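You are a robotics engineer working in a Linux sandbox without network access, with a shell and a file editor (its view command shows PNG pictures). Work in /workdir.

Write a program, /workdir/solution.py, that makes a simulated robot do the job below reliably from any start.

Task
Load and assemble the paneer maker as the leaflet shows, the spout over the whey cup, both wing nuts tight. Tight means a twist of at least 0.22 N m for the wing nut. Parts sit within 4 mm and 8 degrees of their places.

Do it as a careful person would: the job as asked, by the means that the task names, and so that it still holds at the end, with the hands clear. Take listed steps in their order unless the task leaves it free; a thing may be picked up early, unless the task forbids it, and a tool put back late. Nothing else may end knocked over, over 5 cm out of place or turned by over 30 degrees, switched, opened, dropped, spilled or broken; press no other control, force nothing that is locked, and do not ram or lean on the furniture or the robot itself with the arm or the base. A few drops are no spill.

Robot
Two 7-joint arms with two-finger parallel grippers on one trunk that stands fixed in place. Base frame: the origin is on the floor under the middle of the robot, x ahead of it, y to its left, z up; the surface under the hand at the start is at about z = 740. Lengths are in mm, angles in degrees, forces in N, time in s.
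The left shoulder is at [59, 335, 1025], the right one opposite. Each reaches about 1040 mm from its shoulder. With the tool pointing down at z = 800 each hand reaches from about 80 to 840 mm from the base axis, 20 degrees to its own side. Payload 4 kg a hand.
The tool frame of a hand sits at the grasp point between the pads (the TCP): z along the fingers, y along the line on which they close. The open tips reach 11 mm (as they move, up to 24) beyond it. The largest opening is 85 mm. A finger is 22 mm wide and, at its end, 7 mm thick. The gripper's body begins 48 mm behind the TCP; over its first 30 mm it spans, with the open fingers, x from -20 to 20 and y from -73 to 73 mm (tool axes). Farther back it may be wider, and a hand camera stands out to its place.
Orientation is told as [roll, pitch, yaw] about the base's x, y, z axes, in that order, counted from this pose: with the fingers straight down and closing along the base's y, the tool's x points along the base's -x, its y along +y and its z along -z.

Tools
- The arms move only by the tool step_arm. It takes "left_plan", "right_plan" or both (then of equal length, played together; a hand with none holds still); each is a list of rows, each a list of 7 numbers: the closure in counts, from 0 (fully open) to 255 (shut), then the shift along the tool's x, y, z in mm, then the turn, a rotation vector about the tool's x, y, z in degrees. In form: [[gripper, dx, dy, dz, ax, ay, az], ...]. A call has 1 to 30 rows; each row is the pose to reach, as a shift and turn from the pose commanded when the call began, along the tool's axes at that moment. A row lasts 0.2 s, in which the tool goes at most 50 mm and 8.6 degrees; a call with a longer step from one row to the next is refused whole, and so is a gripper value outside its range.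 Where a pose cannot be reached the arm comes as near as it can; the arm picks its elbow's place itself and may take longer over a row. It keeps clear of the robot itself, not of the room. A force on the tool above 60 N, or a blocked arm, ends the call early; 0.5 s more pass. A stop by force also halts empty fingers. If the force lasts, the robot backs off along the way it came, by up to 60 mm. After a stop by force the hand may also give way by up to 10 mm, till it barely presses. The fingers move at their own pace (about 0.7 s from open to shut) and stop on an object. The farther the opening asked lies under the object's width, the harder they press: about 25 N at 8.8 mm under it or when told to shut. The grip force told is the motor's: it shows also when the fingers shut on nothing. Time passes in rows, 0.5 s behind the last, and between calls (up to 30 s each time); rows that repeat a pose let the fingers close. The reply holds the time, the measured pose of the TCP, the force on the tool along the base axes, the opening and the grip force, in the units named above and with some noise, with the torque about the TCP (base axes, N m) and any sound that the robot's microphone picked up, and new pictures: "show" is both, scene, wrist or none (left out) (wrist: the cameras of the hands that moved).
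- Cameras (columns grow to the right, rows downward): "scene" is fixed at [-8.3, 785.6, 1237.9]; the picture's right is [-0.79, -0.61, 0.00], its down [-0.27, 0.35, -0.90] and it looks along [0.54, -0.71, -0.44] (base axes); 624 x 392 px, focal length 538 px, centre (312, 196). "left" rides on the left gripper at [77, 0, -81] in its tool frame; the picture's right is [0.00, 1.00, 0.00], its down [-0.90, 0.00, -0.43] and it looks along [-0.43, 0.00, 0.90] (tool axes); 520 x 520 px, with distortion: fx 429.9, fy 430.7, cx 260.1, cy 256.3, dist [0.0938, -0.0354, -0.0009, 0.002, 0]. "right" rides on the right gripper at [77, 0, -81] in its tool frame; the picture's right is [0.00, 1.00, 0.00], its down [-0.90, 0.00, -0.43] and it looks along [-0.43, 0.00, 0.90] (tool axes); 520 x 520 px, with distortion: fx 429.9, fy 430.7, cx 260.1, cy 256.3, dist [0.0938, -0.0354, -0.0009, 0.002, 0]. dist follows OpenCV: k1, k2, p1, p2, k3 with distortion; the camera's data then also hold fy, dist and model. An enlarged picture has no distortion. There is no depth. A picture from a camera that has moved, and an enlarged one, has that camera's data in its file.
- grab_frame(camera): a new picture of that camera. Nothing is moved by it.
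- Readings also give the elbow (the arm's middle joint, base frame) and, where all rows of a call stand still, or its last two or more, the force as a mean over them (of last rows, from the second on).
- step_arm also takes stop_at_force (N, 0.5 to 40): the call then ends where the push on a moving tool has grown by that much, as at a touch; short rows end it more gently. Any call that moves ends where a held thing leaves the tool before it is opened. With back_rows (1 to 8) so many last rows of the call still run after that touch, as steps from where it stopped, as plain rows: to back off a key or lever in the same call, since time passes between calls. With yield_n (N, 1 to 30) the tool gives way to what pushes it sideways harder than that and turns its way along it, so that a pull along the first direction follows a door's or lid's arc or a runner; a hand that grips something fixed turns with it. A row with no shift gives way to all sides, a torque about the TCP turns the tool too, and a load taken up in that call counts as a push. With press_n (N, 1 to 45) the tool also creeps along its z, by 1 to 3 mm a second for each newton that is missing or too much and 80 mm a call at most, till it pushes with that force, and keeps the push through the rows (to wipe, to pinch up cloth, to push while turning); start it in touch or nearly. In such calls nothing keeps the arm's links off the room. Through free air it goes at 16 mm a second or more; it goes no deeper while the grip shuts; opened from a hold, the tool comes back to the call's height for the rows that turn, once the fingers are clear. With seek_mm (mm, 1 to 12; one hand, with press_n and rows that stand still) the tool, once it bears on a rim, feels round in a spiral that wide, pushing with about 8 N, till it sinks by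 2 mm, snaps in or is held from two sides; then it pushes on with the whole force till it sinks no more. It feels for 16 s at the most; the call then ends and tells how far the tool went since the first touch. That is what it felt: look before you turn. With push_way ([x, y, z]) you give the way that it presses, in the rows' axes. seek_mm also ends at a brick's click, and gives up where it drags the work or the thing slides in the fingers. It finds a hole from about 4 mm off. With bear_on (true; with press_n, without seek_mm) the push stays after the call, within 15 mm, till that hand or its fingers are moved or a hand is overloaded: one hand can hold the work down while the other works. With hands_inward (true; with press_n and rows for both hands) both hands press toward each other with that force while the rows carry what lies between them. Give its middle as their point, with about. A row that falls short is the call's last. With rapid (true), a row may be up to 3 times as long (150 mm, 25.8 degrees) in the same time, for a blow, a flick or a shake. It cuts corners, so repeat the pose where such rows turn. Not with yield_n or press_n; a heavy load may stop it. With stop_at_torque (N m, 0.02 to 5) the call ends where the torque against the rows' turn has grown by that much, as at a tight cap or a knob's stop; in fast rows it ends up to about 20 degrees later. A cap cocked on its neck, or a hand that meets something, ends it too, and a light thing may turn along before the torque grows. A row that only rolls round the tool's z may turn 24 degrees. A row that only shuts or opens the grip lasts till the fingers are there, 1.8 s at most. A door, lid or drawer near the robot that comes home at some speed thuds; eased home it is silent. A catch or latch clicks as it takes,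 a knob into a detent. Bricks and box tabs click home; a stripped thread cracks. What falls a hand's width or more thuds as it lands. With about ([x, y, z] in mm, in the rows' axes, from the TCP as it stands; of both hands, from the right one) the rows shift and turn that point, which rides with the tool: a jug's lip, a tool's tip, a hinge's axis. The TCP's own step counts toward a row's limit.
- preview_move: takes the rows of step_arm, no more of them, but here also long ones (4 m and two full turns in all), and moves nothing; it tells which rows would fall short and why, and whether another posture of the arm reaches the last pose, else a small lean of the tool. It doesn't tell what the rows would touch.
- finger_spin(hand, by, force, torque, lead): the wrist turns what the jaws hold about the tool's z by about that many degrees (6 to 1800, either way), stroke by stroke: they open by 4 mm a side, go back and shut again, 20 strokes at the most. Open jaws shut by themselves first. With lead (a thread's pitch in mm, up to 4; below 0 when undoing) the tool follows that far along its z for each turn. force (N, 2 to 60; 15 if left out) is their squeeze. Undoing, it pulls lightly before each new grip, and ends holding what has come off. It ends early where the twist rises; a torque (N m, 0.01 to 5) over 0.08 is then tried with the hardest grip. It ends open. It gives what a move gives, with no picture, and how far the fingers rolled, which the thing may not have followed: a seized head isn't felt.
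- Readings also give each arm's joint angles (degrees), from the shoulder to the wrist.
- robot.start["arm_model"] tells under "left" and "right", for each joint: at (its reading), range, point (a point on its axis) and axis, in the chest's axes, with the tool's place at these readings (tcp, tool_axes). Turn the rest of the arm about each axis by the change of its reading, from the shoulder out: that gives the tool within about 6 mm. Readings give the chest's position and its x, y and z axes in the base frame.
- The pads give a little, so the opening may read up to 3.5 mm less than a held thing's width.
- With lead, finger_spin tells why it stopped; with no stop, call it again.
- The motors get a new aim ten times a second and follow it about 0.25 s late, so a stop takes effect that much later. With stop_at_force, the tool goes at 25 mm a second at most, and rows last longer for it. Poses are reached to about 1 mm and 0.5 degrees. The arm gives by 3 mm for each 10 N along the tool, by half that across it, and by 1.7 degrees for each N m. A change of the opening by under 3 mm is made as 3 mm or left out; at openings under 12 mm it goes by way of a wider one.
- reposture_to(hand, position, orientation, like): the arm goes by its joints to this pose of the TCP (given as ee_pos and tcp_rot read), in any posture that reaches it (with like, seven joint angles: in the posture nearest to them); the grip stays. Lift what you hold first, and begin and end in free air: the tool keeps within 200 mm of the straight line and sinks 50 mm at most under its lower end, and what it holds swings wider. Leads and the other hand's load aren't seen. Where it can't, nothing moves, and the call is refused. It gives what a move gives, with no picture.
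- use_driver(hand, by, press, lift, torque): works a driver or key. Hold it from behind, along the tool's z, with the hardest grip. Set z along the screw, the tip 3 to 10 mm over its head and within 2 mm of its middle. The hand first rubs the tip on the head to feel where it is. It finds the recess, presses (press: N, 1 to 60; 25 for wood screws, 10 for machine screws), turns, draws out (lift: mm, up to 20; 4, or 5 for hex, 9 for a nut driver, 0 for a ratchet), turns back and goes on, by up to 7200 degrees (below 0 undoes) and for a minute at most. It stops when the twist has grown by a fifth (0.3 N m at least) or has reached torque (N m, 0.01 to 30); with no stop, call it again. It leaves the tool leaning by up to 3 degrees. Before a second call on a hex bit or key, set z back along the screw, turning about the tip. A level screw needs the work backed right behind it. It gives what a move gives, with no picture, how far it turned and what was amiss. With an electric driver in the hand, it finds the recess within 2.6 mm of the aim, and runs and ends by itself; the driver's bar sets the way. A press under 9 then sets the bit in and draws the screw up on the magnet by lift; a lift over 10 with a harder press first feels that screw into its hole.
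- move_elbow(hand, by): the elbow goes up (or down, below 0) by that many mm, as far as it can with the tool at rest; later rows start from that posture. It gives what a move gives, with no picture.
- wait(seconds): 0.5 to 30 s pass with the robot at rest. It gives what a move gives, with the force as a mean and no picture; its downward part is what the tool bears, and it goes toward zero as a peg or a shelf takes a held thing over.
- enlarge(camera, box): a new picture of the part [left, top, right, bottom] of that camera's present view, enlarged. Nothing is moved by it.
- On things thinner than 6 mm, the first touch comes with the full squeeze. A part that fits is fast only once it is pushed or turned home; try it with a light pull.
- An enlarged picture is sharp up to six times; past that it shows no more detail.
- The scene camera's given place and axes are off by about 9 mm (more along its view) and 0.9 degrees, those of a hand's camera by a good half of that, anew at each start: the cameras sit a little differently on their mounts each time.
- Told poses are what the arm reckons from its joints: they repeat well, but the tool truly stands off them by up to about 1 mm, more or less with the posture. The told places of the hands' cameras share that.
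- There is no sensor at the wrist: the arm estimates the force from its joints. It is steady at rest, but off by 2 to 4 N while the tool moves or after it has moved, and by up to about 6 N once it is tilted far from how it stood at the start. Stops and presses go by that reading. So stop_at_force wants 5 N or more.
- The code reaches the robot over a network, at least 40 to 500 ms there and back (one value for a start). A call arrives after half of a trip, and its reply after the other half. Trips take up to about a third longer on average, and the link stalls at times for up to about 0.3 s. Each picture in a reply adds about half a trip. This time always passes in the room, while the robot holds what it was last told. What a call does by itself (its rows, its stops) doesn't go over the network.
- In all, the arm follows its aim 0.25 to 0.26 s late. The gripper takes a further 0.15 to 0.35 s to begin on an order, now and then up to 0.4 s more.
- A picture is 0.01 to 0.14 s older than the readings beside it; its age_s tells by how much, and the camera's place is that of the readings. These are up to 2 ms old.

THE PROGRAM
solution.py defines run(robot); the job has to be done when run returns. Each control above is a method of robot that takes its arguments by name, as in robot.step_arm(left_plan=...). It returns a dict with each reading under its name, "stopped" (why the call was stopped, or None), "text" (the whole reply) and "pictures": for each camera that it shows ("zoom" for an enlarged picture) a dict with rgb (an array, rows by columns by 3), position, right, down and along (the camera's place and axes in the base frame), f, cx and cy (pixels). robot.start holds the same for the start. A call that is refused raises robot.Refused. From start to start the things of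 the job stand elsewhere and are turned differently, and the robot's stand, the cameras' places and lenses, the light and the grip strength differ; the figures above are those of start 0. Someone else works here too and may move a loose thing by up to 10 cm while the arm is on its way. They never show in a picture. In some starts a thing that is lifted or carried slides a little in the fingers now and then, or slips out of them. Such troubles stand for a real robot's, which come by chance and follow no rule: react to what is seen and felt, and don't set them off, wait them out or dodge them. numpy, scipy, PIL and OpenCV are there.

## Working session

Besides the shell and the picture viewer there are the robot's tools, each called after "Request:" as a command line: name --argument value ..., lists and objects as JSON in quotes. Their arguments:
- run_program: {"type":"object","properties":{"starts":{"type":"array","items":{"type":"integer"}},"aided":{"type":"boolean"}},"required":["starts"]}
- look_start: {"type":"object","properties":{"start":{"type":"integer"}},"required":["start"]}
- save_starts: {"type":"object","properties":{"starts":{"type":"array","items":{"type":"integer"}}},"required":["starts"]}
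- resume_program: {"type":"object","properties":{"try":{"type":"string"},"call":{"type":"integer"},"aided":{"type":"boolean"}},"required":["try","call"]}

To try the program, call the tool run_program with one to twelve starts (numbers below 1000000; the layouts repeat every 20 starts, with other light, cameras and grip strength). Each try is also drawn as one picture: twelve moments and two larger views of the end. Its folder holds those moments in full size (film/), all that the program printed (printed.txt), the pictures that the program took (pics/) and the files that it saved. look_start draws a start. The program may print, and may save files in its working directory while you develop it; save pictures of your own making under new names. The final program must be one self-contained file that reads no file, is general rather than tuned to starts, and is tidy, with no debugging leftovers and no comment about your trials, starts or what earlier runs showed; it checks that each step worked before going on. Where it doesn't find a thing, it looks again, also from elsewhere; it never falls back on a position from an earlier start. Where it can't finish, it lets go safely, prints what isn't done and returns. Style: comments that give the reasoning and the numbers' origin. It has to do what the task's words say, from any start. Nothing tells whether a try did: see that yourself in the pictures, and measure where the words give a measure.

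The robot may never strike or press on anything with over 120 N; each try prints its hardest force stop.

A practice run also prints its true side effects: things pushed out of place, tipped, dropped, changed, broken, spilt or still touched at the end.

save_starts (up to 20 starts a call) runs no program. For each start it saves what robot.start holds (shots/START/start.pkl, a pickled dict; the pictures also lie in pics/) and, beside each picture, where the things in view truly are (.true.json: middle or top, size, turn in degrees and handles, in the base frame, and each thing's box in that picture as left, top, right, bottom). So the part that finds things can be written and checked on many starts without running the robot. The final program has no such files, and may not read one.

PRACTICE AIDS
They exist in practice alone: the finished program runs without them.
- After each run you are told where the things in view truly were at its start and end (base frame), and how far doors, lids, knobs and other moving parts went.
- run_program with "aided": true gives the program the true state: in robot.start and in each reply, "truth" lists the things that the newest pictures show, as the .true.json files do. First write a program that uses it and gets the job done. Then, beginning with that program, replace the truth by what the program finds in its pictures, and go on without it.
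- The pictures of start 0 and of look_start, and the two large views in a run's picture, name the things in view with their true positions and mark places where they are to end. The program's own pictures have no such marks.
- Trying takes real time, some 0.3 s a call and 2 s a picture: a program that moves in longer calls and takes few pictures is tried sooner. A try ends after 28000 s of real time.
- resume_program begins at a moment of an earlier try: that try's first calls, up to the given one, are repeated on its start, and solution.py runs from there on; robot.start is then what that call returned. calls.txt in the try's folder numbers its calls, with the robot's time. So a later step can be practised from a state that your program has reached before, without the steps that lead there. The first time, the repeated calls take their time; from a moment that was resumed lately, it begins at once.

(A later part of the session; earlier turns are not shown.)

```bash
cd /workdir && cat src/10_view.py src/15_search.py
```

```text
# ---------------------------------------------------------------- pictures

FOCAL, FRAME = 430.0, 520     # pixels, of a hand's camera


def in_frame(tool, points):
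    """Which points the camera has well inside its picture at this tool pose."""
    local = carry(inverse(tool @ MOUNT), points)
    return (FOCAL * np.abs(local[:, :2]) < (FRAME / 2 - 20) * local[:, 2:]).all(1)


class View:
    """An undistorted picture of a hand's camera with the poses of camera and tool."""

    def __init__(self, picture, side, opening, offset, error):
        """offset: how far the told camera stands off the told tool's frame.
        error: how the camera truly sits on its mount, as a shift and a turn."""
        self.told = np.eye(4)
        self.told[:3] = np.column_stack([picture[k] for k in ("right", "down", "along", "position")])
        self.told[:3, 3] -= offset
        self.tool = self.told @ inverse(MOUNT)
        self.pose = self.told @ shift(error[:3]) @ turn(error[3:])
        self.eye = self.pose[:3, 3]
        self.side = side
        self.fingers = Thing(fingers(round(opening)), self.tool)
        self.focal = float(picture["f"])
        self.centre = np.array([picture["cx"], picture["cy"]]) - 0.5     # told from the pixels' corner
        self.rgb = np.ascontiguousarray(picture["rgb"], np.uint8)
        self.fields = {}

    def project(self, points):
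        local = (np.asarray(points, float) - self.eye) @ self.pose[:3, :3]
        return local[..., :2] / np.maximum(local[..., 2:], 1.0) * self.focal + self.centre

    def rays(self, pixels):
        flat = (np.asarray(pixels, float) - self.centre) / self.focal
        return unit(np.concatenate([flat, np.ones_like(flat[..., :1])], -1) @ self.pose[:3, :3].T)

    def at_height(self, pixels, z):
        rays = self.rays(pixels)
        return self.eye + rays * (z - self.eye[2]) / np.minimum(rays[..., 2:], -1e-3)

    def scale_at(self, point):
        """Pixels to the millimetre at this point."""
        return self.focal / max((point - self.eye) @ self.pose[:3, 2], 1.0)

    def tints(self):
        """Logarithms of red to green, of blue to green and of the brightness to the picture's median."""
        r, g, b = np.moveaxis(np.log(cv2.GaussianBlur(self.rgb.astype(np.float32), (0, 0), 0.8) + 8), -1, 0)
        return np.dstack([r - g, b - g, g - np.median(g[:340])])

    def edge_field(self, shape):
        """The colour gradient's products xx, xy, yy; a step of one per cent in brightness gives 1.
        A spring is all edges, so it is matched by the outline round its red coils."""
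        if shape.outline_only not in self.fields:
            picture = self.red_hulls() if shape.outline_only else self.rgb
            smooth = cv2.GaussianBlur(np.log(picture.astype(np.float32) + 30), (0, 0), 1.1)
            gx, gy = (cv2.Sobel(smooth, -1, *order, scale=36) for order in ((1, 0), (0, 1)))
            self.fields[shape.outline_only] = np.dstack([(gx * gx).mean(2), (gx * gy).mean(2), (gy * gy).mean(2)])
        return self.fields[shape.outline_only]

    def red_hulls(self):
        red = (COLOURS["red"](*np.moveaxis(self.tints, -1, 0)) > 0.5).astype(np.uint8)
        gap = int(self.focal / 110) | 1       # bridges the gaps between the coils
        red = cv2.morphologyEx(red, cv2.MORPH_CLOSE, np.ones((gap, gap), np.uint8))
        hulls = np.zeros_like(self.rgb)
        for contour in cv2.findContours(red, cv2.RETR_EXTERNAL, cv2.CHAIN_APPROX_SIMPLE)[0]:
            cv2.fillConvexPoly(hulls, cv2.convexHull(contour), (20, 20, 20))
        return hulls

    def shows(self, points, others=()):
        """Which points are in the picture, hidden neither by the fingers nor by other things."""
        pixels = self.project(points)
        shown = ((pixels > 2) & (pixels < FRAME - 3)).all(-1)
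        for thing in (self.fingers, *others):
            shown &= ~thing.blocks(points, self.eye)
        return shown

    def in_line(self, thing, others):
        """Those of the others that may hide some of a thing."""
        def spans(one):
            return np.degrees(np.arcsin(min(1.0, (one.shape.radius + 5) / length(one.middle - self.eye))))
        return [other for other in others if other is not thing
                and angle_between(other.middle - self.eye, thing.middle - self.eye) < spans(other) + spans(thing)]


def ramp(x, zero, one):
    return np.clip((x - zero) / (one - zero), 0, 1)


# How well tints suit a colour, from 0 to 1. The bounds are wide, as the cameras' casts differ.
COLOURS = dict(
    red=lambda r, b, light: ramp(r + 0.6 * b, 0.45, 0.75),
    green=lambda r, b, light: ramp(r, -0.1, -0.25) * ramp(b, -0.1, -0.25),
    blue=lambda r, b, light: ramp(b, 0.08, 0.2),
    yellow=lambda r, b, light: ramp(b, -0.25, -0.5) * ramp(r, -0.05, 0.05),
    brass=lambda r, b, light: np.maximum(ramp(b + r, -0.2, -0.45), ramp(light, 0.3, 0.5)) * ramp(r, -0.1, 0),
    wood=lambda r, b, light: ramp(r, 0.05, 0.2),
    white=lambda r, b, light: ramp(b, -0.55, -0.35) * ramp(b, 0.2, 0.1) * ramp(light, -0.6, -0.2),
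    black=lambda r, b, light: ramp(light, 0.3, 0) * ramp(b, -0.8, -0.5) * ramp(r, 0.5, 0.3),
    steel=lambda r, b, light: ramp(b, -0.6, -0.3) * ramp(b, 0.25, 0.15) * ramp(np.abs(r), 0.35, 0.2))


def sample(image, pixels):
    pixels = np.asarray(pixels, np.float32)
    return cv2.remap(image, pixels[..., 0], pixels[..., 1], cv2.INTER_LINEAR)


# ---------------------------------------------------------------- fitting shapes to pictures

def distinct(pixels, along, spacing):
    """The indices of edge points, less those that fall on top of others."""
    keys = np.round(np.column_stack([pixels / spacing, np.abs(along[:, 0])])).astype(int) @ (1 << 24, 2, 1)
    return np.sort(np.unique(keys, return_index=True)[1])


def edge_matches(shape, pose, view, reach, others):
    """For each visible edge point: how it moves across itself with the pose (mm per mm or degree, about the
    shape's middle), the offsets (mm) and strengths (0 to 1) of the edges near it, and its direction."""
    points, ways = shape.edges(carry(inverse(pose), view.eye))
    points, ways = carry(pose, points), ways @ pose[:3, :3].T
    across = np.cross(ways, unit(points - view.eye))
    pixels = view.project(points)
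    along = unit(view.project(points + 0.1 * ways) - pixels)
    keep = np.flatnonzero(view.shows(points, others) & (np.linalg.norm(across, axis=1) > 0.3))
    if not len(keep):
        return np.zeros((0, 6)), np.zeros((0, 4)), np.zeros((0, 4)), np.zeros((0, 2))
    keep = keep[distinct(pixels[keep], along[keep], max(2.0, 0.4 * shape.step * view.scale_at(points[0])))]
    points, across, pixels, along = points[keep], unit(across[keep]), pixels[keep], along[keep]
    normal = along[:, ::-1] * [-1, 1]
    scale = 10 * ((view.project(points + 0.1 * across) - pixels) * normal).sum(1)
    span = int(reach * np.abs(scale).mean()) + 4
    steps = np.arange(-span, span + 1)
    xx, xy, yy = np.moveaxis(sample(view.edge_field(shape), pixels[:, None] + steps[:, None] * normal[:, None]), -1, 0)
    nx, ny = normal.T[:, :, None]
    square = xx * nx * nx + 2 * xy * nx * ny + yy * ny * ny
    slope = np.sqrt(np.maximum(square - 4 * (xx + yy - square), 0))     # only edges that run the same way
    before, here, after = slope[:, :-2], slope[:, 1:-1], slope[:, 2:]
    peaks = here * (here >= before) * (here > after)
    places = steps[1:-1] + (after - before) / (2 * np.maximum(2 * here - before - after, 1e-6)) * (peaks > 0)
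    best = np.argsort(-peaks, 1)[:, :4]
    peaks, places = np.take_along_axis(peaks, best, 1), np.take_along_axis(places, best, 1)
    motion = np.hstack([across, np.radians(np.cross(points - carry(pose, shape.middle), across))])
    return motion, places / scale[:, None], peaks ** 2 / (peaks ** 2 + 7.0 ** 2), along     # grain gives about 2


def fit(thing, views, others, reach, spread, axes=np.eye(3)):
    """The thing, moved till its edges lie on those of the pictures; the search narrows from reach (mm).

    spread says how far the pose may be off, along and about the axes. The score is the share of the
    visible edges that the pictures bear out. Edges of one direction alone score nothing."""
    shape, pose = thing.shape, thing.pose
    blockers = [view.in_line(thing, others) for view in views]
    finest = max(0.2, 0.8 / max(view.scale_at(thing.middle) for view in views))
    frame = np.kron(np.eye(2), axes)
    stiffness = frame @ np.diag(1 / np.square(spread, dtype=float)) @ frame.T
    gone = np.zeros(6)
    widest = max(reach / 2, finest)
    for width in np.r_[np.geomspace(widest, finest, int(2 + 2 * np.log(widest / finest))), finest]:
        motion, places, strength, along = map(np.concatenate, zip(*[
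            edge_matches(shape, pose, view, 2.2 * width, some) for view, some in zip(views, blockers)]))
        if len(motion) < 12:
            return Thing(shape, thing.pose)
        change, rows = np.zeros(6), np.arange(len(motion))
        for _ in range(4):
            weights = strength * np.exp(-0.5 * ((places - (motion @ change)[:, None]) / width) ** 2)
            nearest = weights.argmax(1)
            # Neighbouring points err alike, so all of them count as thirty.
            weighted = motion.T * weights[rows, nearest] * 30 / (len(motion) * width ** 2)
            change = np.linalg.solve(weighted @ motion + stiffness, weighted @ places[rows, nearest] - stiffness @ gone)
        gone += change
        pose = shift(change[:3]) @ turned_about(carry(pose, shape.middle), change[3:]) @ pose
    borne_out, wanted = (abs(np.linalg.det(along.T * w @ along)) for w in (weights.max(1), 1))
    return Thing(shape, pose, float(np.sqrt(borne_out / (wanted + 1e-6))))


# ---------------------------------------------------------------- finding things in a picture

# True things score 0.3 to 0.8, and grain or shadows that chance to fit stay under 0.2.
GLIMPSED, SEEN = 0.13, 0.22


def direction_maps(view, shape, cell):
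    """For eight directions, how strong an edge there is in or beside each cell of the picture."""
    xx, xy, yy = np.moveaxis(view.edge_field(shape), -1, 0)
    strength = (xx + yy) / (xx + yy + 9.0 ** 2)
    angle = np.arctan2(2 * xy, xx - yy)
    window = np.ones((cell + cell // 2 | 1,) * 2, np.uint8)
    maps = np.array([cv2.dilate(strength * ramp(np.cos(angle - k * np.pi / 4), 0.5, 0.9), window)
                     [cell // 2::cell, cell // 2::cell] for k in range(8)])
    return maps - 0.8 * maps.mean(0)       # clutter has edges in all directions, and proves nothing


def search(shape, rests, floor, view, count, allowed):
    """The likeliest poses of a thing that lies at the floor's height, by sliding the edges of each of its
    resting poses over the picture. allowed tells for places in a view whether the thing can be there."""
    scale = view.scale_at(view.at_height((FRAME / 2, FRAME / 2), floor))
    cell = max(1, round(shape.step * scale))
    maps = direction_maps(view, shape, cell)
    size = maps.shape[1]
    maps = np.pad(maps, ((0, 0), (size, size), (size, size)))
    pixels = np.dstack(np.meshgrid(*[np.arange(size) * cell + cell // 2] * 2))
    suits = cv2.resize(COLOURS[shape.colour](*np.moveaxis(view.tints, -1, 0)), (size, size), interpolation=cv2.INTER_AREA)
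    suits = ramp(cv2.GaussianBlur(suits, (0, 0), 0.45 * shape.radius * scale / cell), 0.02, 0.15)
    places = view.at_height(np.dstack(np.meshgrid(*[np.arange(4, FRAME, 8)] * 2)).reshape(-1, 2), floor + 8)
    suits *= cv2.resize(allowed(places, view).reshape(FRAME // 8, -1).astype(np.float32), (size, size))
    heights = [floor - carry(rest, shape.skin - shape.middle)[:, 2].min() for rest in rests]

    def resting(index, pixel):
        return shift(view.at_height(pixel, heights[index])) @ rests[index] @ shift(-shape.middle)

    # A thing looks different across a wide picture, so each tile of some 17 degrees gets its own edges.
    best, which = np.zeros((size, size), np.float32), np.zeros((size, size), int)
    cuts = np.linspace(0, size, int(np.ceil(FRAME / view.focal / 0.3)) + 1).astype(int)
    for (top, bottom), (left, right) in itertools.product(itertools.pairwise(cuts), repeat=2):
        tile = np.s_[top:bottom, left:right]
        if suits[tile].max() < 0.5:
            continue
        centre = np.average(pixels[tile].reshape(-1, 2), 0, suits[tile].ravel())
        for index in range(len(rests)):
            pose = resting(index, centre)
            points, ways = shape.edges(carry(inverse(pose), view.eye))
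            start = view.project(carry(pose, points))
            along = unit(view.project(carry(pose, points + 0.1 * ways)) - start)
            some = distinct(start, along, 1.5 * cell)
            doubled = 2 * np.arctan2(along[:, 1], along[:, 0])
            directions = np.round(doubled * 4 / np.pi + 4).astype(int) % 8
            offsets = np.round((start - centre) / cell).clip(-size, size).astype(int) + size
            # The edges along the thing and those across it must both be there.
            lengthwise = np.cos(doubled - np.angle(np.exp(1j * doubled[some]).sum())) > 0
            score = 1.0
            for group in (some[lengthwise[some]], some[~lengthwise[some]]):
                group = group[::len(group) // 32 + 1]
                total = sum(maps[k, top + y:bottom + y, left + x:right + x]
                            for k, (x, y) in zip(directions[group].tolist(), offsets[group].tolist()))
                score = score * np.sqrt(np.maximum(total, 0) / max(len(group), 1))
            which[tile][score > best[tile]] = index
            best[tile] = np.maximum(best[tile], score)
    best *= suits
    found = []
    while len(found) < count and best.max() > 0.12:
        row, column = np.unravel_index(best.argmax(), best.shape)
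        found.append(Thing(shape, resting(which[row, column], pixels[row, column]), float(best.max())))
        cv2.circle(best, (int(column), int(row)), int(0.6 * shape.radius * scale / cell), 0, -1)
    return found


def colour_match(thing, view, others=()):
    """The share of the pixels under a thing that have its colour."""
    middle, radius = thing.middle, thing.shape.radius
    grid = np.dstack(np.meshgrid(*[np.linspace(-1, 1, 30)] * 2)).reshape(-1, 2)
    pixels = view.project(middle) + grid * radius * view.scale_at(middle)
    rays, distance = view.rays(pixels), length(middle - view.eye)
    back = inverse(thing.pose)
    hit = thing.shape.blocks(carry(back, view.eye + rays * (distance + 2 * radius)), carry(back, view.eye))
    hit &= view.shows(view.eye + rays * (distance - radius / 2), others)
    return float(COLOURS[thing.shape.colour](*sample(view.tints, pixels[None])[0][hit].T).mean()) if hit.any() else 0.0


def best_of(things):
    return max(things, key=lambda thing: thing.score)


def checked(thing, views, others, reach):
    """A thing fitted to those pictures that show it, and scored by its colour as well as its edges."""
    views = [view for view in views if view.shows(thing.skin[::3]).mean() > (0.6 if thing.shape in PARTS else 0.15)]
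    if not views:
        return Thing(thing.shape, thing.pose)
    if thing.shape in PARTS:
        thing = fit(thing, views, others, reach, (10, 10, 8, 20, 20, 20))
    else:      # base and boards stand level on the table
        thing = fit(Thing(thing.shape, shift(*thing.pose[:2, 3], TABLE) @ turn(heading(thing.pose[:, 0]) * EZ)),
                    views, others, reach, (15, 15, 0.05, 0.01, 0.01, 5))
    thing.score *= max(ramp(colour_match(thing, view, view.in_line(thing, others)), 0.1, 0.7) for view in views)
    return thing


def sightings(kind, rests, floor, views, others, allowed):
    """Things of a kind in the pictures, best first. Each is checked in all pictures of the same camera."""
    def in_sight(places, view):
        return allowed(places, view) & view.shows(places, others)

    found = [(thing, view.side) for view in views for thing in search(kind, rests, floor, view, kind.count + 1, in_sight)]
    found = [checked(thing, [view for view in views if view.side == side], others, 3 + 2 * kind.step)
             for thing, side in sorted(found, key=lambda pair: -pair[0].score)[:4 * kind.count + 3]]
    return sorted(found, key=lambda thing: -thing.score)


def spout_checked(dish, views, others):
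    """The dish, turned till its spout fits: the rims fit at any heading, and outweigh it."""
    poses = dish.pose @ np.array(headed(range(0, 360, 4)))
    spout = best_of(fit(Thing(SPOUT, pose), views, others, 3, (3, 0.5, 0.5, 0.5, 0.5, 3), pose[:3, :3]) for pose in poses)
    turned = heading(carry(inverse(dish.pose), spout.middle)) - heading(SPOUT.middle)
    return Thing(DISH, dish.pose @ turn(turned * EZ), dish.score * ramp(spout.score, 0.1, 0.2))


def recognise(guess, views, others):
    """The exact pose of a part in close pictures from two sides; afresh if the guess does not fit well."""
    kind = guess.shape
    found = [checked(guess, views, others, 4)]
    if found[0].score < 0.45 or kind is NUT:      # a nut has many poses that fit by half
        found += [checked(start, views, others, 4) for view in views
                  for start in search(kind, kind.rests + kind.spills, max(TABLE, guess.skin[:, 2].min()), view, 2,
                                      lambda places, view: view.shows(places))]
    seen = checked(checked(best_of(found), views, others, 2.5), views, others, 1.2)
    return spout_checked(seen, views, others) if kind is DISH else seen
```

```bash
cd /workdir && cat src/20_arm.py src/50_plan.py
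```

```text
# ---------------------------------------------------------------- the arms

UPPER_ARM, FOREARM, WRIST_TO_TCP = 420.8, 314.3, 309.5    # from the told arm model
SHOULDER = np.array([60.0, 330.0, 1025.0])                # the left one
FOREARM_SHAPE = Shape(Tube(46, -FOREARM, 0))
# Joint ranges to plan in: inside the told ones, off the stretched elbow and wrist, and off the trunk.
JOINT_LOW = np.array([-150, -60, -90, 16, -125, 14, -160])
JOINT_HIGH = np.array([62, 110, 90, 140, 125, 110, 160])
FULL_OPENING = 85.2


def between(start, end, step, step_angle=7.5, extra_roll=0.0):
    """Poses on the straight way; the tool's z swings the short way while it rolls evenly."""
    lean = swing(start[:3, 2], end[:3, 2])
    rest = inverse(turn(lean) @ start) @ end
    roll = heading(rest[:2, 0]) + extra_roll
    way = end[:3, 3] - start[:3, 3]
    count = int(np.ceil(max(length(way) / step, np.hypot(length(lean), roll) / step_angle, 1)))
    poses = []
    for part in np.arange(1, count + 1) / count:
        pose = turn(lean * part) @ start @ turn(roll * part * EZ)
        pose[:3, 3] = start[:3, 3] + way * part
        poses.append(pose)
    return poses


class Arm:
    """One arm with its gripper and camera."""

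    def __init__(self, robot, side):
        self.robot, self.side = robot, side
        self.sign = 1 if side == "left" else -1
        self.shoulder = SHOULDER * [1, self.sign, 1]
        self.camera_offset, self.camera_error = np.zeros(3), np.zeros(6)
        self.closure = 0.0
        self.read(robot.start)
        self.aim = self.pose

    def read(self, reply):
        self.stopped = reply.get("stopped")
        pose = shift(reply[self.side + "_ee_pos"])
        pose[:3, :3] = Rotation.from_euler("xyz", reply[self.side + "_tcp_rot"], degrees=True).as_matrix()
        self.pose = pose @ FINGERS_DOWN
        self.opening = reply[self.side + "_gripper_width"]
        self.squeeze = reply[self.side + "_gripper_force"]
        self.force = np.array(reply[self.side + "_wrist_force"], float)
        self.torque = np.array(reply[self.side + "_ft_torque"], float)
        self.joints = np.array(reply[self.side + "_joint angles"], float)
        return reply

    def trim_aim(self):
        """Rows count from the commanded pose, which is not told. The tool comes to rest some 0.3 mm off it,
        anew each time, so the aim is reckoned along and only drawn gently toward the readings."""
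        rest = inverse(self.aim) @ self.pose
        self.aim = self.aim @ shift(0.2 * rest[:3, 3]) @ turn(0.4 * turn_vector(rest))

    def posture(self, poses):
        """Joint angles for these tool poses with the elbow straight up (third joint at zero).
        The right arm is the left one's mirror image."""
        mirror = np.diag([1.0, self.sign, 1.0, 1.0])
        poses = mirror @ np.asarray(poses).reshape(-1, 4, 4) @ mirror
        wrist = poses[:, :3, 3] - WRIST_TO_TCP * poses[:, :3, 2] - SHOULDER
        around = np.arctan2(wrist[:, 1], wrist[:, 0])
        bend = ((wrist ** 2).sum(1) - UPPER_ARM ** 2 - FOREARM ** 2) / (2 * UPPER_ARM * FOREARM)
        elbow = np.arccos(np.clip(bend, -1, 1))
        lift = (np.arctan2(np.hypot(wrist[:, 0], wrist[:, 1]), wrist[:, 2])
                - np.arctan2(FOREARM * np.sin(elbow), UPPER_ARM + FOREARM * np.cos(elbow)))
        forearm = Rotation.from_euler("ZY", np.column_stack([around, lift + elbow])).as_matrix()
        hand = forearm.transpose(0, 2, 1) @ poses[:, :3, :3] * [-1, -1, 1]
        return np.degrees(np.column_stack([
            -around, lift, np.zeros(len(poses)), elbow, np.arctan2(hand[:, 1, 2], hand[:, 0, 2]),
            np.arccos(np.clip(hand[:, 2, 2], -1, 1)), np.arctan2(hand[:, 2, 1], -hand[:, 2, 0])]))

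    def leeway(self, poses):
        """How far the joints stay inside their ranges at these poses."""
        joints = self.posture(poses)
        return np.minimum(joints - JOINT_LOW, JOINT_HIGH - joints).min(1)

    def reaches(self, poses):
        return self.leeway(poses) > 0

    def strain(self, poses):
        """A cost for each pose: an upright hand and joints far from their ends are best."""
        leeway = self.leeway(poses)
        tilt = np.degrees(np.arccos(np.clip(-poses[..., 2, 2], -1, 1)))
        return np.where(leeway > 0, ramp(leeway, 20, 0) + (tilt / 40) ** 2 + (self.posture(poses)[:, 6] / 300) ** 2, np.inf)

    def forearm(self, pose):
        around, lift, _, elbow = self.posture(pose)[0, :4]
        return Thing(FOREARM_SHAPE, shift(carry(pose, -WRIST_TO_TCP * EZ))
                     @ turn(-self.sign * around * EZ) @ turn((lift + elbow) * EY))

    def way(self, start, end, step):
        """The straight way, rolling round the side that the last joint allows; None if there is none."""
        for extra_roll in (0, -360, 360):
            poses = between(start, end, step, extra_roll=extra_roll)
            if self.leeway(poses).min() > -4 and np.abs(np.diff(self.posture([start] + poses), axis=0)).max() < 60:
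                return poses
        return None

    def send(self, rows, **options):
        """One call of step_arm, with rows of shift and turn."""
        plan = np.column_stack([np.full(len(rows), self.closure), rows]).round(3).tolist()
        try:
            reply = self.read(self.robot.step_arm(**{self.side + "_plan": plan}, **options))
        except self.robot.Refused as why:
            raise Setback(f"the robot refused a move: {why}") from None
        self.aim = self.aim @ shift(rows[-1][:3]) @ turn(rows[-1][3:])
        if not self.stopped and ("out of reach" in reply["text"] or length((self.aim - self.pose)[:3, 3]) > 5):
            self.stopped = "it fell short"
        if self.stopped:
            self.aim = self.pose
        self.trim_aim()

    def play(self, poses, **options):
        """Go through the poses. Returns False if the robot stopped on the way."""
        for first in range(0, len(poses), 23):     # 23 rows stay under a half turn
            steps = inverse(self.aim) @ np.array(poses[first:first + 23])
            self.send(np.hstack([steps[:, :3, 3], turn_vector(steps)]), **options)
            if self.stopped:
                return False
        return True

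    def move(self, pose, step, **options):
        return self.play(between(self.aim, pose, step), **options)

    def set_opening(self, width):
        closure = float(np.clip(round(255 * (1 - width / FULL_OPENING)), 0, 255))
        if closure != self.closure:
            self.closure = closure
            self.send(np.zeros((1, 6)))

    def reposture(self, pose):
        """Go by the joints to the elbow-up posture at this pose. Returns False if the robot finds no way."""
        angles = Rotation.from_matrix((pose @ FINGERS_DOWN)[:3, :3]).as_euler("xyz", degrees=True)
        try:
            self.read(self.robot.reposture_to(hand=self.side, position=pose[:3, 3].tolist(),
                                              orientation=angles.tolist(), like=self.posture(pose)[0].tolist()))
        except self.robot.Refused:
            return False
        self.aim = self.pose if self.stopped else pose
        return not self.stopped

    def picture(self, middle, half):
        """A square cut of the camera's view. Always an enlarged picture, as these have no distortion."""
        middle = np.clip(middle, half, FRAME - half)
        box = [int(round(v)) for v in (*(middle - half), *(middle + half))]
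        picture = self.robot.enlarge(camera=self.side, box=box)["pictures"]["zoom"]
        view = View(picture, self.side, self.opening, self.camera_offset, self.camera_error)
        self.pose = view.tool      # newer than the last move's reading
        self.trim_aim()
        return view

    def look(self, things=(), margin=0.0):
        """A picture of the whole view, or of some things with a margin (mm) round them."""
        if not things:
            return self.picture(np.zeros(2), FRAME // 2)
        camera = self.pose @ MOUNT @ shift(self.camera_error[:3]) @ turn(self.camera_error[3:])
        local = carry(inverse(camera), np.vstack([thing.skin for thing in things]))
        scale = FOCAL / np.maximum(local[:, 2:], 1.0)
        low, high = (FRAME / 2 + end(scale * (local[:, :2] + out), 0) for end, out in ((np.min, -margin), (np.max, margin)))
        return self.picture(np.round((low + high) / 2),
                            int(np.clip(max(high - low) / 2, FRAME / 12, FRAME / 2)))      # sharp up to six times

    def look_in_quarters(self):
        """The whole view as four overlapping pictures, for things of a fingernail's size."""
        return [self.picture(np.array(corner), int(0.29 * FRAME)) for corner in itertools.product((0, FRAME), repeat=2)]


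# ---------------------------------------------------------------- how to take hold

class Grip:
    """How a kind of part is held. width: across the jaws. top: the height of the gripped faces' upper end.
    bites: how far the tips reach down these faces, the best first. spots: where on the part, with a cost."""

    def __init__(self, width, top, bites, spots=((0, np.eye(4)),), most_lean=60, soft=False):
        self.width, self.top, self.bites, self.spots, self.most_lean = width, top, bites, spots, most_lean
        # The jaws press fully when asked for 9 mm less than the width. Curd gives 0.8 N for each millimetre
        # and is spoilt from 7 N, so 5 mm hold it with ten times its weight and do it no harm.
        self.soft, self.ask = soft, max(0, width - (5 if soft else 11))

    def holds(self, arm):
        return arm.squeeze > 0.8 if self.soft else max(1.5, self.width - 6) < arm.opening < self.width + 3

    def styles(self):
        """(cost, tool pose in the part's frame), cheapest first. The hand may lean about the line on which
        the jaws close; a thin part is then taken near the pads' lower corner."""
        styles = []
        for (cost, spot), (rank, bite), lean, aside in itertools.product(
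                self.spots, enumerate(self.bites), LEANS[np.abs(LEANS) <= self.most_lean], (0, 7, -7)):
            pose = (spot @ shift(0, 0, self.top - bite / 2) @ turn(lean * EY) @ FINGERS_DOWN
                    @ shift(aside, 0, bite / 2 - tip_reach(self.width)))
            styles.append((cost + 0.8 * rank + abs(aside) / 12 + min((lean / 25) ** 2, abs(lean) / 21), pose))
        return sorted(styles, key=lambda style: style[0])


LEANS = np.array([0, 10, -10, 20, -20, 30, -30, 45, -45, 60, -60, 75, -75, 90, -90, 105, -105])
GRIPS = {
    CUP: Grip(41, 24.5, (14, 10)),
    # The dish is wider than the jaws open, so they pinch its wall, away from the spout.
    DISH: Grip(3.6, 15.5, (10, 7.5), [(0, turn(a * EZ) @ shift(0, 43.8, 0) @ flip)
                                      for a in range(-150, 151, 15) for flip in EITHER_WAY], most_lean=20),
    DISC: Grip(53.6, 8, (6.5, 5, 3.5)),
    CAKE: Grip(51.6, 15.5, (13.5, 11, 8), soft=True),
    HOOP: Grip(62, 62, (20, 12)),
    FOLLOWER: Grip(50, 36, (12, 8)),
    BAR: Grip(32, 14, (12, 9.5, 7), [(abs(x) / 25, shift(x, 0, 0)) for x in (0, 20, -20, 40, -40)], most_lean=30),
    SEAT: Grip(26, 8, (6.5, 5, 3.5)),
    SPRING: Grip(18, 30, (16, 12), most_lean=105),
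    WASHER: Grip(23, 5, (3.8, 2.8)),
    # A nut is taken by the ends of its wings. Lying on its side, it tips by 16 degrees onto one of them.
    NUT: Grip(39.6, 19.7, (13.5, 11), [(abs(a) / 20, turn((90 + a) * EZ)) for a in (0, 8, -8, 16, -16)], most_lean=105)}

BACK_OFF = 42.0       # the hand waits and looks so far short of a grasp
LOOK_HEIGHT = 22.0    # from so far above its entry, a held part no longer hides the post under it
RELEASE = 1.5         # each finger opens so far to let go


def crowding(worker, pose, part, sweep):
    """A cost for how near the hand comes to other things while it holds a part; infinite where it touches."""
    bench, width = worker.bench, GRIPS[part.shape].width
    slack = 2.0 * (part is worker.held)      # the plan's margins are there to be used once the part is in hand
    tips = Thing(fingers(width, sweep), pose)
    under = tips.gap(bench.firm)
    if under + slack < 0.4:
        return np.inf
    beside = tips.gap([other for other in bench.loose if other is not part])
    above = min(thing.gap(bench.things(part)) for thing in (Thing(hand_body(width + 2 * sweep), pose), worker.forearm(pose)))
    if beside < 1 or above + slack < 4:
        return np.inf
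    return 2 * (ramp(under, 0.4, -1.6) + ramp(beside, 10, 1) + ramp(above, 14, 2))


def easiest(worker, poses, passes, more_cost, limit):
    """(cost, pose) for the cheapest of these tool poses, if under the limit. The hand has to reach the
    poses that it passes on its way to each, too."""
    strain = np.max([worker.strain(some) for some in (poses, *passes)], 0)
    best = np.inf, None
    for index in np.argsort(strain):
        if strain[index] + 0.1 >= min(best[0], limit):
            break
        cost = strain[index] + more_cost(poses[index])
        if cost < min(best[0], limit):
            best = cost, poses[index]
    return best


def plan_release(worker, part, style, place, limit=np.inf):
    """(cost, tool pose) for setting a part down at a place when it is held in this style."""
    goal = worker.bench.goal(place)
    poses = goal @ place.spins @ style

    def more_cost(pose):      # the flatter the camera looks, the less it tells about where the place is
        slant = angle_between((pose @ MOUNT - goal)[:3, 3], EZ)
        return 3 * ramp(slant, 45, 90) * place.on_base + crowding(worker, pose, part, RELEASE)

    return easiest(worker, poses, [shift(0, 0, place.entry + LOOK_HEIGHT) @ poses], more_cost, limit)


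def right_way_up(part):
    """The part, told with its z upward if both of its ends are alike."""
    if part.shape.either_end_up and part.pose[2, 2] < 0:
        part.pose = part.pose @ turned_about(part.shape.middle, 180 * EX)
    return part


Plan = collections.namedtuple("Plan", "cost worker place style grasp sweep release")


def plan_transfer(worker, part, place):
    """The cheapest way for a hand to take a part to a place in one grip; None if there is none."""
    kind = part.shape
    # Heights from different pictures disagree by a millimetre, so plan with the part right on its support.
    sink = np.clip(part.gap(worker.bench.firm), -3, 3)
    twins = shift(0, 0, -sink) @ part.pose @ kind.twins
    if kind.either_end_up and tilt_of(part.pose) > 60:
        twins = np.vstack([twins, twins @ turned_about(kind.middle, 180 * EX)])
    pinch = (tip_reach(GRIPS[kind].width) - 3) * EZ
    best, limit = None, np.inf
    for cost, style in GRIPS[kind].styles:
        # Where the usual way fails, the jaws open less wide, or come a little askew and right the part.
        for penalty, sweep, skews in ((0, 6.0, [0]), (1.5, 3.0, [0]), (3, 4.0, [6, -6])):
            poses = np.vstack([twins @ style @ turned_about(pinch, skew * EX) for skew in skews])
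            poses = poses[poses[:, 2, 2] < -0.5]
            if cost + penalty >= limit or not len(poses):
                break
            taking, grasp = easiest(worker, poses, [poses @ shift(0, 0, -BACK_OFF), shift(0, 0, BACK_OFF) @ poses],
                                    lambda pose: penalty + crowding(worker, pose, part, sweep), limit - cost)
            if grasp is not None:
                putting, release = plan_release(worker, part, style, place, limit - cost - taking)
                if release is not None:
                    best = Plan(cost + taking + putting, worker, place, style, shift(0, 0, sink) @ grasp, sweep, release)
                    limit = best.cost - 0.3      # only a clearly better way is worth more search
                break
    return best
```

```bash
cd /workdir && cat dev/rec.py dev/tr.py dev/x4.py dev/lib.py tmp/show.sh tmp/row.py tmp/ed.py
```

```text
# ======== DEV ONLY
import pickle,time
class Rec:
    """wraps the robot: logs calls, keeps truth"""
    def __init__(s,robot,quiet=False):
        s._r=robot;s.start=robot.start;s.Refused=robot.Refused;s.truth=robot.start.get('truth');s.n=0;s.f=open('calls_full.txt','w');s.pics=[];s.w={k:robot.start.get(k+'_gripper_width',85) for k in('left','right')};s.tag='';s.t=0
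    def __getattr__(s,name):
        fn=getattr(s._r,name)
        def call(**kw):
            s.n+=1
            brief={k:(v if not k.endswith('_plan') else (len(v),v[-1])) for k,v in kw.items()}
            try: r=fn(**kw)
            except s.Refused as e:
                print(s.n,'REFUSED',name,brief,e);print('##',s.n,name,brief,'REFUSED',e,file=s.f,flush=True);raise
            if r.get('truth'): s.truth=r['truth']
            s.t=r.get('t',s.t)
            for k in s.w: s.w[k]=r.get(k+'_gripper_width',s.w[k])
            side='left' if 'left' in str(kw.get('hand',''))+str(kw.get('camera',''))+' '.join(kw) else 'right'
            other='right' if side=='left' else 'left'
            print('##',s.n,name,brief,'=>',' | '.join(l.replace(side+'_','') for l in r['text'].split('\n') if not l.startswith((other,'chest',side+'_elbow',side+' joints allow'))),file=s.f,flush=True)
            for c,P in (r.get('pictures') or {}).items():
                d={k:v for k,v in P.items() if k!='rgb'}
                with open('views.pkl','ab') as f: pickle.dump(dict(n=s.n,cam=kw.get('camera',c),zoom=c=='zoom',w=s.w.get(kw.get('camera',c),85),tag=s.tag,truth=r.get('truth'),pic={k:v for k,v in d.items() if k!='jpg'}),f)
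            return r
        return call
    def things(s,name): return [t for t in s.truth if t['name']==name]
np.set_printoptions(suppress=True,precision=2,linewidth=170)

# ======== DEV trace
import sys,traceback,os
_R=[None];_n=[0]
def _draw(v,things,text=''):
    im=np.ascontiguousarray(v.rgb[:,:,::-1])
    for t in things:
        P,_=t.shape.edges(carry(inverse(t.pose),v.eye));P=carry(t.pose,P)
        for u in v.project(P):
            if (abs(u)<3000).all(): cv2.circle(im,tuple((u*16).astype(int)),18,(255,0,255),-1,cv2.LINE_AA,4)
    cv2.putText(im,text,(3,20),0,.7,(0,255,255),2);return im
def _save(name,views,things,text=''):
    cv2.imwrite('d%04d_%s.jpg'%(_R[0].n,name),np.hstack([_draw(v,things,'%d %s %s'%(_R[0].n,name,text)) for v in views]),[1,85])
def _t(t): return '%s s=%.2f %s tilt %.0f'%(getattr(t.shape,'name','tip'),t.score,t.middle.round(1),tilt_of(t.pose))
def _state(j):
    b=j.bench;f=lambda t:(getattr(t.shape,'name','leaflet'),t.pose.tolist(),t.score)
    return dict(cal=[(w.camera_offset.tolist(),w.camera_error.tolist(),w.closure) for w in j.workers],worker=j.workers.index(j.worker),leaflet=f(b.leaflet),base=f(b.base),boards=[f(t) for t in b.boards],loose=[f(t) for t in b.loose],fitted={PLACES.index(p):f(t) for p,t in b.fitted.items()})
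def _restore(j,s):
    K={k.name:k for k in PARTS+[BASE,CURD_BOARD,SPRING_BOARD]};K['leaflet']=LEAFLET
    g=lambda x:Thing(K[x[0]],np.array(x[1]),x[2]);b=j.bench
    for w,c in zip(j.workers,s['cal']): w.camera_offset,w.camera_error,w.closure=np.array(c[0]),np.array(c[1]),c[2]
    j.worker=j.workers[s['worker']];b.leaflet=g(s['leaflet']);b.base=g(s['base']);b.boards=[g(x) for x in s['boards']];b.loose=[g(x) for x in s['loose']];b.fitted={PLACES[int(i)]:g(x) for i,x in s['fitted'].items()}
    b.marks={p:Thing(p.kind,b.goal(p)) for p in(AT_RING,AT_PINS,*AT_TIPS)}
def trace(what,v):
    R=_R[0]
    if R is None: return
    s=v.get('self');P=lambda *a:print('[%d t%.0f c%.0f]'%(R.n,R.t,time.process_time()),what,*a)
    if what=='fixture': P(*[_t(t) for t in v['found'][:2]])
    elif what=='survey':
        P(v['middle'].round());[print('    ',_t(t),'gap %.1f'%t.gap(s.bench.firm)) for t in s.bench.loose if t.shape in v['kinds']];_save('survey',v['views'],s.bench.loose+s.bench.boards)
    elif what=='examine': t=v['seen'];P(_t(t),'moved',t.middle-v['part'].middle,'gap %.1f'%t.gap(s.bench.firm));_save(what,v['views'],[t],'%.2f'%t.score)
    elif what=='base':
        t=v['seen'];d=inverse(s.bench.base.pose)@t.pose;P(s.worker.side,'s=%.2f'%t.score,t.pose[:3,3],'moved',d[:3,3],'%.2f'%heading(d[:,0]))
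        if v['views']:_save(what,v['views'],[t],'%.2f'%t.score)
    elif what=='plan':
        p=v['plan'];P(p.worker.side,'cost %.1f'%p.cost,'direct' if p.place.on_base else 'ASIDE','H',inverse(p.style)[:3,3],'lean %.0f'%(180-tilt_of(p.style)),'tilts %.0f %.0f'%(180-tilt_of(p.grasp),180-tilt_of(p.release)),'sweep',p.sweep)
    elif what=='pregrasp': t=v['seen'];P('s=%.2f'%t.score,t.middle-v['part'].middle,'q',s.joints.round());_save(what,[v['view']],[t],'%.2f'%t.score)
    elif what=='grip': P('left %.1f'%v['left'],'w',s.opening,'g',s.squeeze,'miss',(s.pose-v['grasp'])[:3,3],'F',s.force)
    elif what=='hold':
        t=v['seen'];T=v['view'].tool;a,b=v['squashed'],inverse(T)@t.pose
        P(t.shape.name,'s=%.2f'%t.score,'d',carry(b,t.shape.middle)-carry(a,t.shape.middle),'r',turn_vector(b@inverse(a)));_save(what,[v['view']],[t],'%.2f'%t.score)
    elif what=='goal':
        t=v['seen'];P('s=',*['%.2f'%x.score for x in t],'d(tool)',turn((heading(s.worker.pose[:,1])+90)*EZ)[:3,:3].T@v['moved'],'q',s.worker.joints.round());_save(what,[v['view']],t+s.worker.load(s.worker.pose))
    elif what=='mark': P('s=%.2f'%v['seen'].score,'moved',v['seen'].middle-v['mark'].middle,'at',(inverse(s.bench.base.pose)@v['seen'].pose)[:3,3])
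    elif what=='lower': P(v['nudge'],'left %.1f'%v['left'],'of',v['entry'],'miss',(s.pose-v['release'])[:3,3],'F',s.force,(s.stopped or '')[:18])
    elif what=='inspect': t=v['seen'];P(t.shape.name,'s=%.2f'%t.score,'off',v['off'][:3,3],'turned %.1f'%v['turned']);_save(what,v['close'],[t],'%.2f'%t.score)
    elif what=='step':
        i=PLACES.index(v['place']) if v['place'] else len(PLACES);P('=====',i,v['place'] and v['place'].kind.name)
        open('states.txt','a').write(repr((i,R.n,_state(s)))+'\n')
    else: P(v.get('note'))
    if what=='pic': _save(v['name'],v['views'],v['things'])
_run=run
def _wrap(f):
    def g(robot):
        out=sys.stdout;sys.stdout=open('out.txt','w',buffering=1);_R[0]=Rec(robot)
        try: f(_R[0])
        except Exception: traceback.print_exc(file=sys.stdout)
        sys.stdout=out;L=open('out.txt').read().strip().split('\n');print(sum('Trying again' in l for l in L),'retries;',L[-1][:150])
    return g
run=_wrap(_run)
def _x(robot):
    j=Job(robot);A=j.workers[1]
    for w in j.workers:
        w.move(shift(0,0,1120-w.pose[2,3])@w.pose,40);w.reposture(w.parking)
    for X,yaw in(([350,-150,1100],150),([640,-30,1000],100),([400,-450,900],200),([500,60,950],180),([300,-300,1100],180),([760,-300,900],180)):
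        aim=shift(X)@turn(yaw*EZ)@FINGERS_DOWN;A.move(aim,40);print('moved',A.joints,(A.pose-aim)[:3,3],robot.t)
        try: r=A.read(robot.move_elbow(hand='right',by=200));print(r['text'][:200].split('\n')[0])
        except robot.Refused as e: print(e)
        print('  elbow',A.joints,(A.pose-aim)[:3,3],turn_vector(A.pose@inverse(aim)),robot.t,A.stopped)
        for d in(20,-20):
            A.read(robot.step_arm(right_plan=[[0,0,0,d*k/3,0,0,0] for k in(1,2,3)]))
        print('  after',A.joints,(A.pose-aim)[:3,3],turn_vector(A.pose@inverse(aim)))
run=_wrap(_x)
import glob,pickle,os,re,sys,json,time
exec(''.join(open(f).read() for f in sorted(glob.glob('/workdir/src/*.py'))))
np.set_printoptions(suppress=True,precision=2,linewidth=170)
def records(run):
    out=[]
    with open(run+'/views.pkl','rb') as f:
        while True:
            try: out.append(pickle.load(f))
            except EOFError: break
    files=[f for f in sorted(glob.glob(run+'/pics/*.png'),key=lambda f:int(os.path.basename(f).split('_')[0])) if not os.path.basename(f).startswith('000')]
    if len(files)!=len(out): print('count',len(files),len(out))
    for r,f in zip(out,files): r['file']=f
    return out
def states(run): return {i:(n,s) for i,n,s in map(eval,open(run+'/states.txt'))}
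def run_of(i): return glob.glob(f'/workdir/runs/00[678]_start{i}')[0]
@functools.cache
def _recs(run): return {r['n']:r for r in records(run)},states(run)[min(states(run))][1]['cal']
def view(run,n):
    R,cal=_recs(run);r=R[n];o,e,_=cal[r['cam']=='right']
    return View(dict(r['pic'],rgb=cv2.imread(r['file'])[:,:,::-1]),r['cam'],r['w'],np.array(o),np.array(e))
exec(open('/workdir/dev/tr.py').read())
class Fake:
    start=pickle.load(open('/workdir/shots/0/start.pkl','rb'))
def job_at(run,i):
    j=Job(Fake);_restore(j,states(run)[i][1]);return j
def truth_of(i): return json.load(open(f'/workdir/shots/{i%20}/pics/000_scene.true.json'))['things']
def plane_pic(v,T,xr,yr,k,step=10):
    xs=np.arange(xr[0],xr[1],1/k);ys=np.arange(yr[1],yr[0],-1/k)
    P=np.dstack([*np.meshgrid(xs,ys),np.zeros((len(ys),len(xs)))]);uv=v.project(carry(T,P)).astype('f4')
    im=cv2.remap(v.rgb[:,:,::-1],uv[...,0],uv[...,1],cv2.INTER_CUBIC)
    for x in range(int(np.ceil(xr[0]/step))*step,xr[1],step):
        for y in range(int(np.ceil(yr[0]/step))*step,yr[1],step):
            cv2.circle(im,(int((x-xr[0])*k),int((yr[1]-y)*k)),1,(255,255,0),-1)
        if x%(2*step)==0:cv2.putText(im,str(x),(int((x-xr[0])*k)-8,10),0,.35,(0,255,255))
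    for y in range(int(np.ceil(yr[0]/step))*step,yr[1],step): cv2.putText(im,str(y),(0,int((yr[1]-y)*k)+3),0,.35,(0,255,255))
    return im
def hcat(ims):
    H=max(i.shape[0] for i in ims);return np.hstack([cv2.copyMakeBorder(i,0,H-i.shape[0],0,4,0) for i in ims])
def vcat(ims):
    W=max(i.shape[1] for i in ims);return np.vstack([cv2.copyMakeBorder(i,0,4,0,W-i.shape[1],0) for i in ims])
def grid(ims,c): return vcat([hcat(ims[i:i+c]) for i in range(0,len(ims),c)])
def events(run,what):
    return [(int(m.group(1)),m.group(2)) for m in re.finditer(r'^\[(\d+) t\d+ c\d+\] ('+what+r'.*)$',open(run+'/out.txt').read(),re.M)]
def views_before(run,n,k):
    R,_=_recs(run);return [view(run,m) for m in sorted(m for m in R if m<=n)[-k:]]
def pose_at(run,n):
    L=[l for l in open(run+'/calls_full.txt') if 'ee_pos' in l and int(l.split()[1])<=n][-1]
    g=lambda k:eval(re.search(k+r': (\[[^\]]*\]|[-\d.]+)',L).group(1))
    P=shift(g('ee_pos'));P[:3,:3]=Rotation.from_euler('xyz',g('tcp_rot'),degrees=True).as_matrix()
    return P@FINGERS_DOWN,g('gripper_width'),np.array(g('joint angles'))
def vec(l,key): return np.array(re.search(re.escape(key)+r' \[([^\]]*)\]',l).group(1).split(),float)
#!/bin/bash
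# show.sh run fromstep tostep [pattern to drop]
sed -n "/===== $2 /,/===== $3 /p" runs/$1/out.txt | grep -Ev "\] (mark|base|pregrasp${4:+|$4})" | sed -E 's/ t[0-9]+ c[0-9]+//; s/ +/ /g; s/ q \[.*//' | cut -c1-130
import sys,cv2,numpy as np,glob
H,W=int(sys.argv[1]),int(sys.argv[2]);rows=[[]]
for a in sys.argv[3:]:
    r,n,*w=a.split(':');f=sorted(glob.glob('/workdir/runs/%s/d%04d_%s*.jpg'%(r.replace('_','_start'),int(n),w[0] if w else '')))[-1];i=cv2.imread(f);i=cv2.resize(i,(round(i.shape[1]*H/i.shape[0]),H),interpolation=cv2.INTER_AREA)[:,:W]
    if sum(x.shape[1] for x in rows[-1])+i.shape[1]>W: rows.append([])
    rows[-1].append(i)
cv2.imwrite('/workdir/tmp/m.png',np.vstack([cv2.copyMakeBorder(np.hstack(r),0,0,0,W-sum(x.shape[1] for x in r),0) for r in rows]))
def edit(f,*pairs):
    s=open(f).read()
    for a,b in zip(pairs[::2],pairs[1::2]):
        if isinstance(a,tuple):
            i=s.index(a[0]);j=s.index(a[1],i) if a[1] else len(s);s=s[:i]+b+s[j:]
        else:
            assert a in s,(f,a);s=s.replace(a,b)
    open(f,'w').write(s)
```

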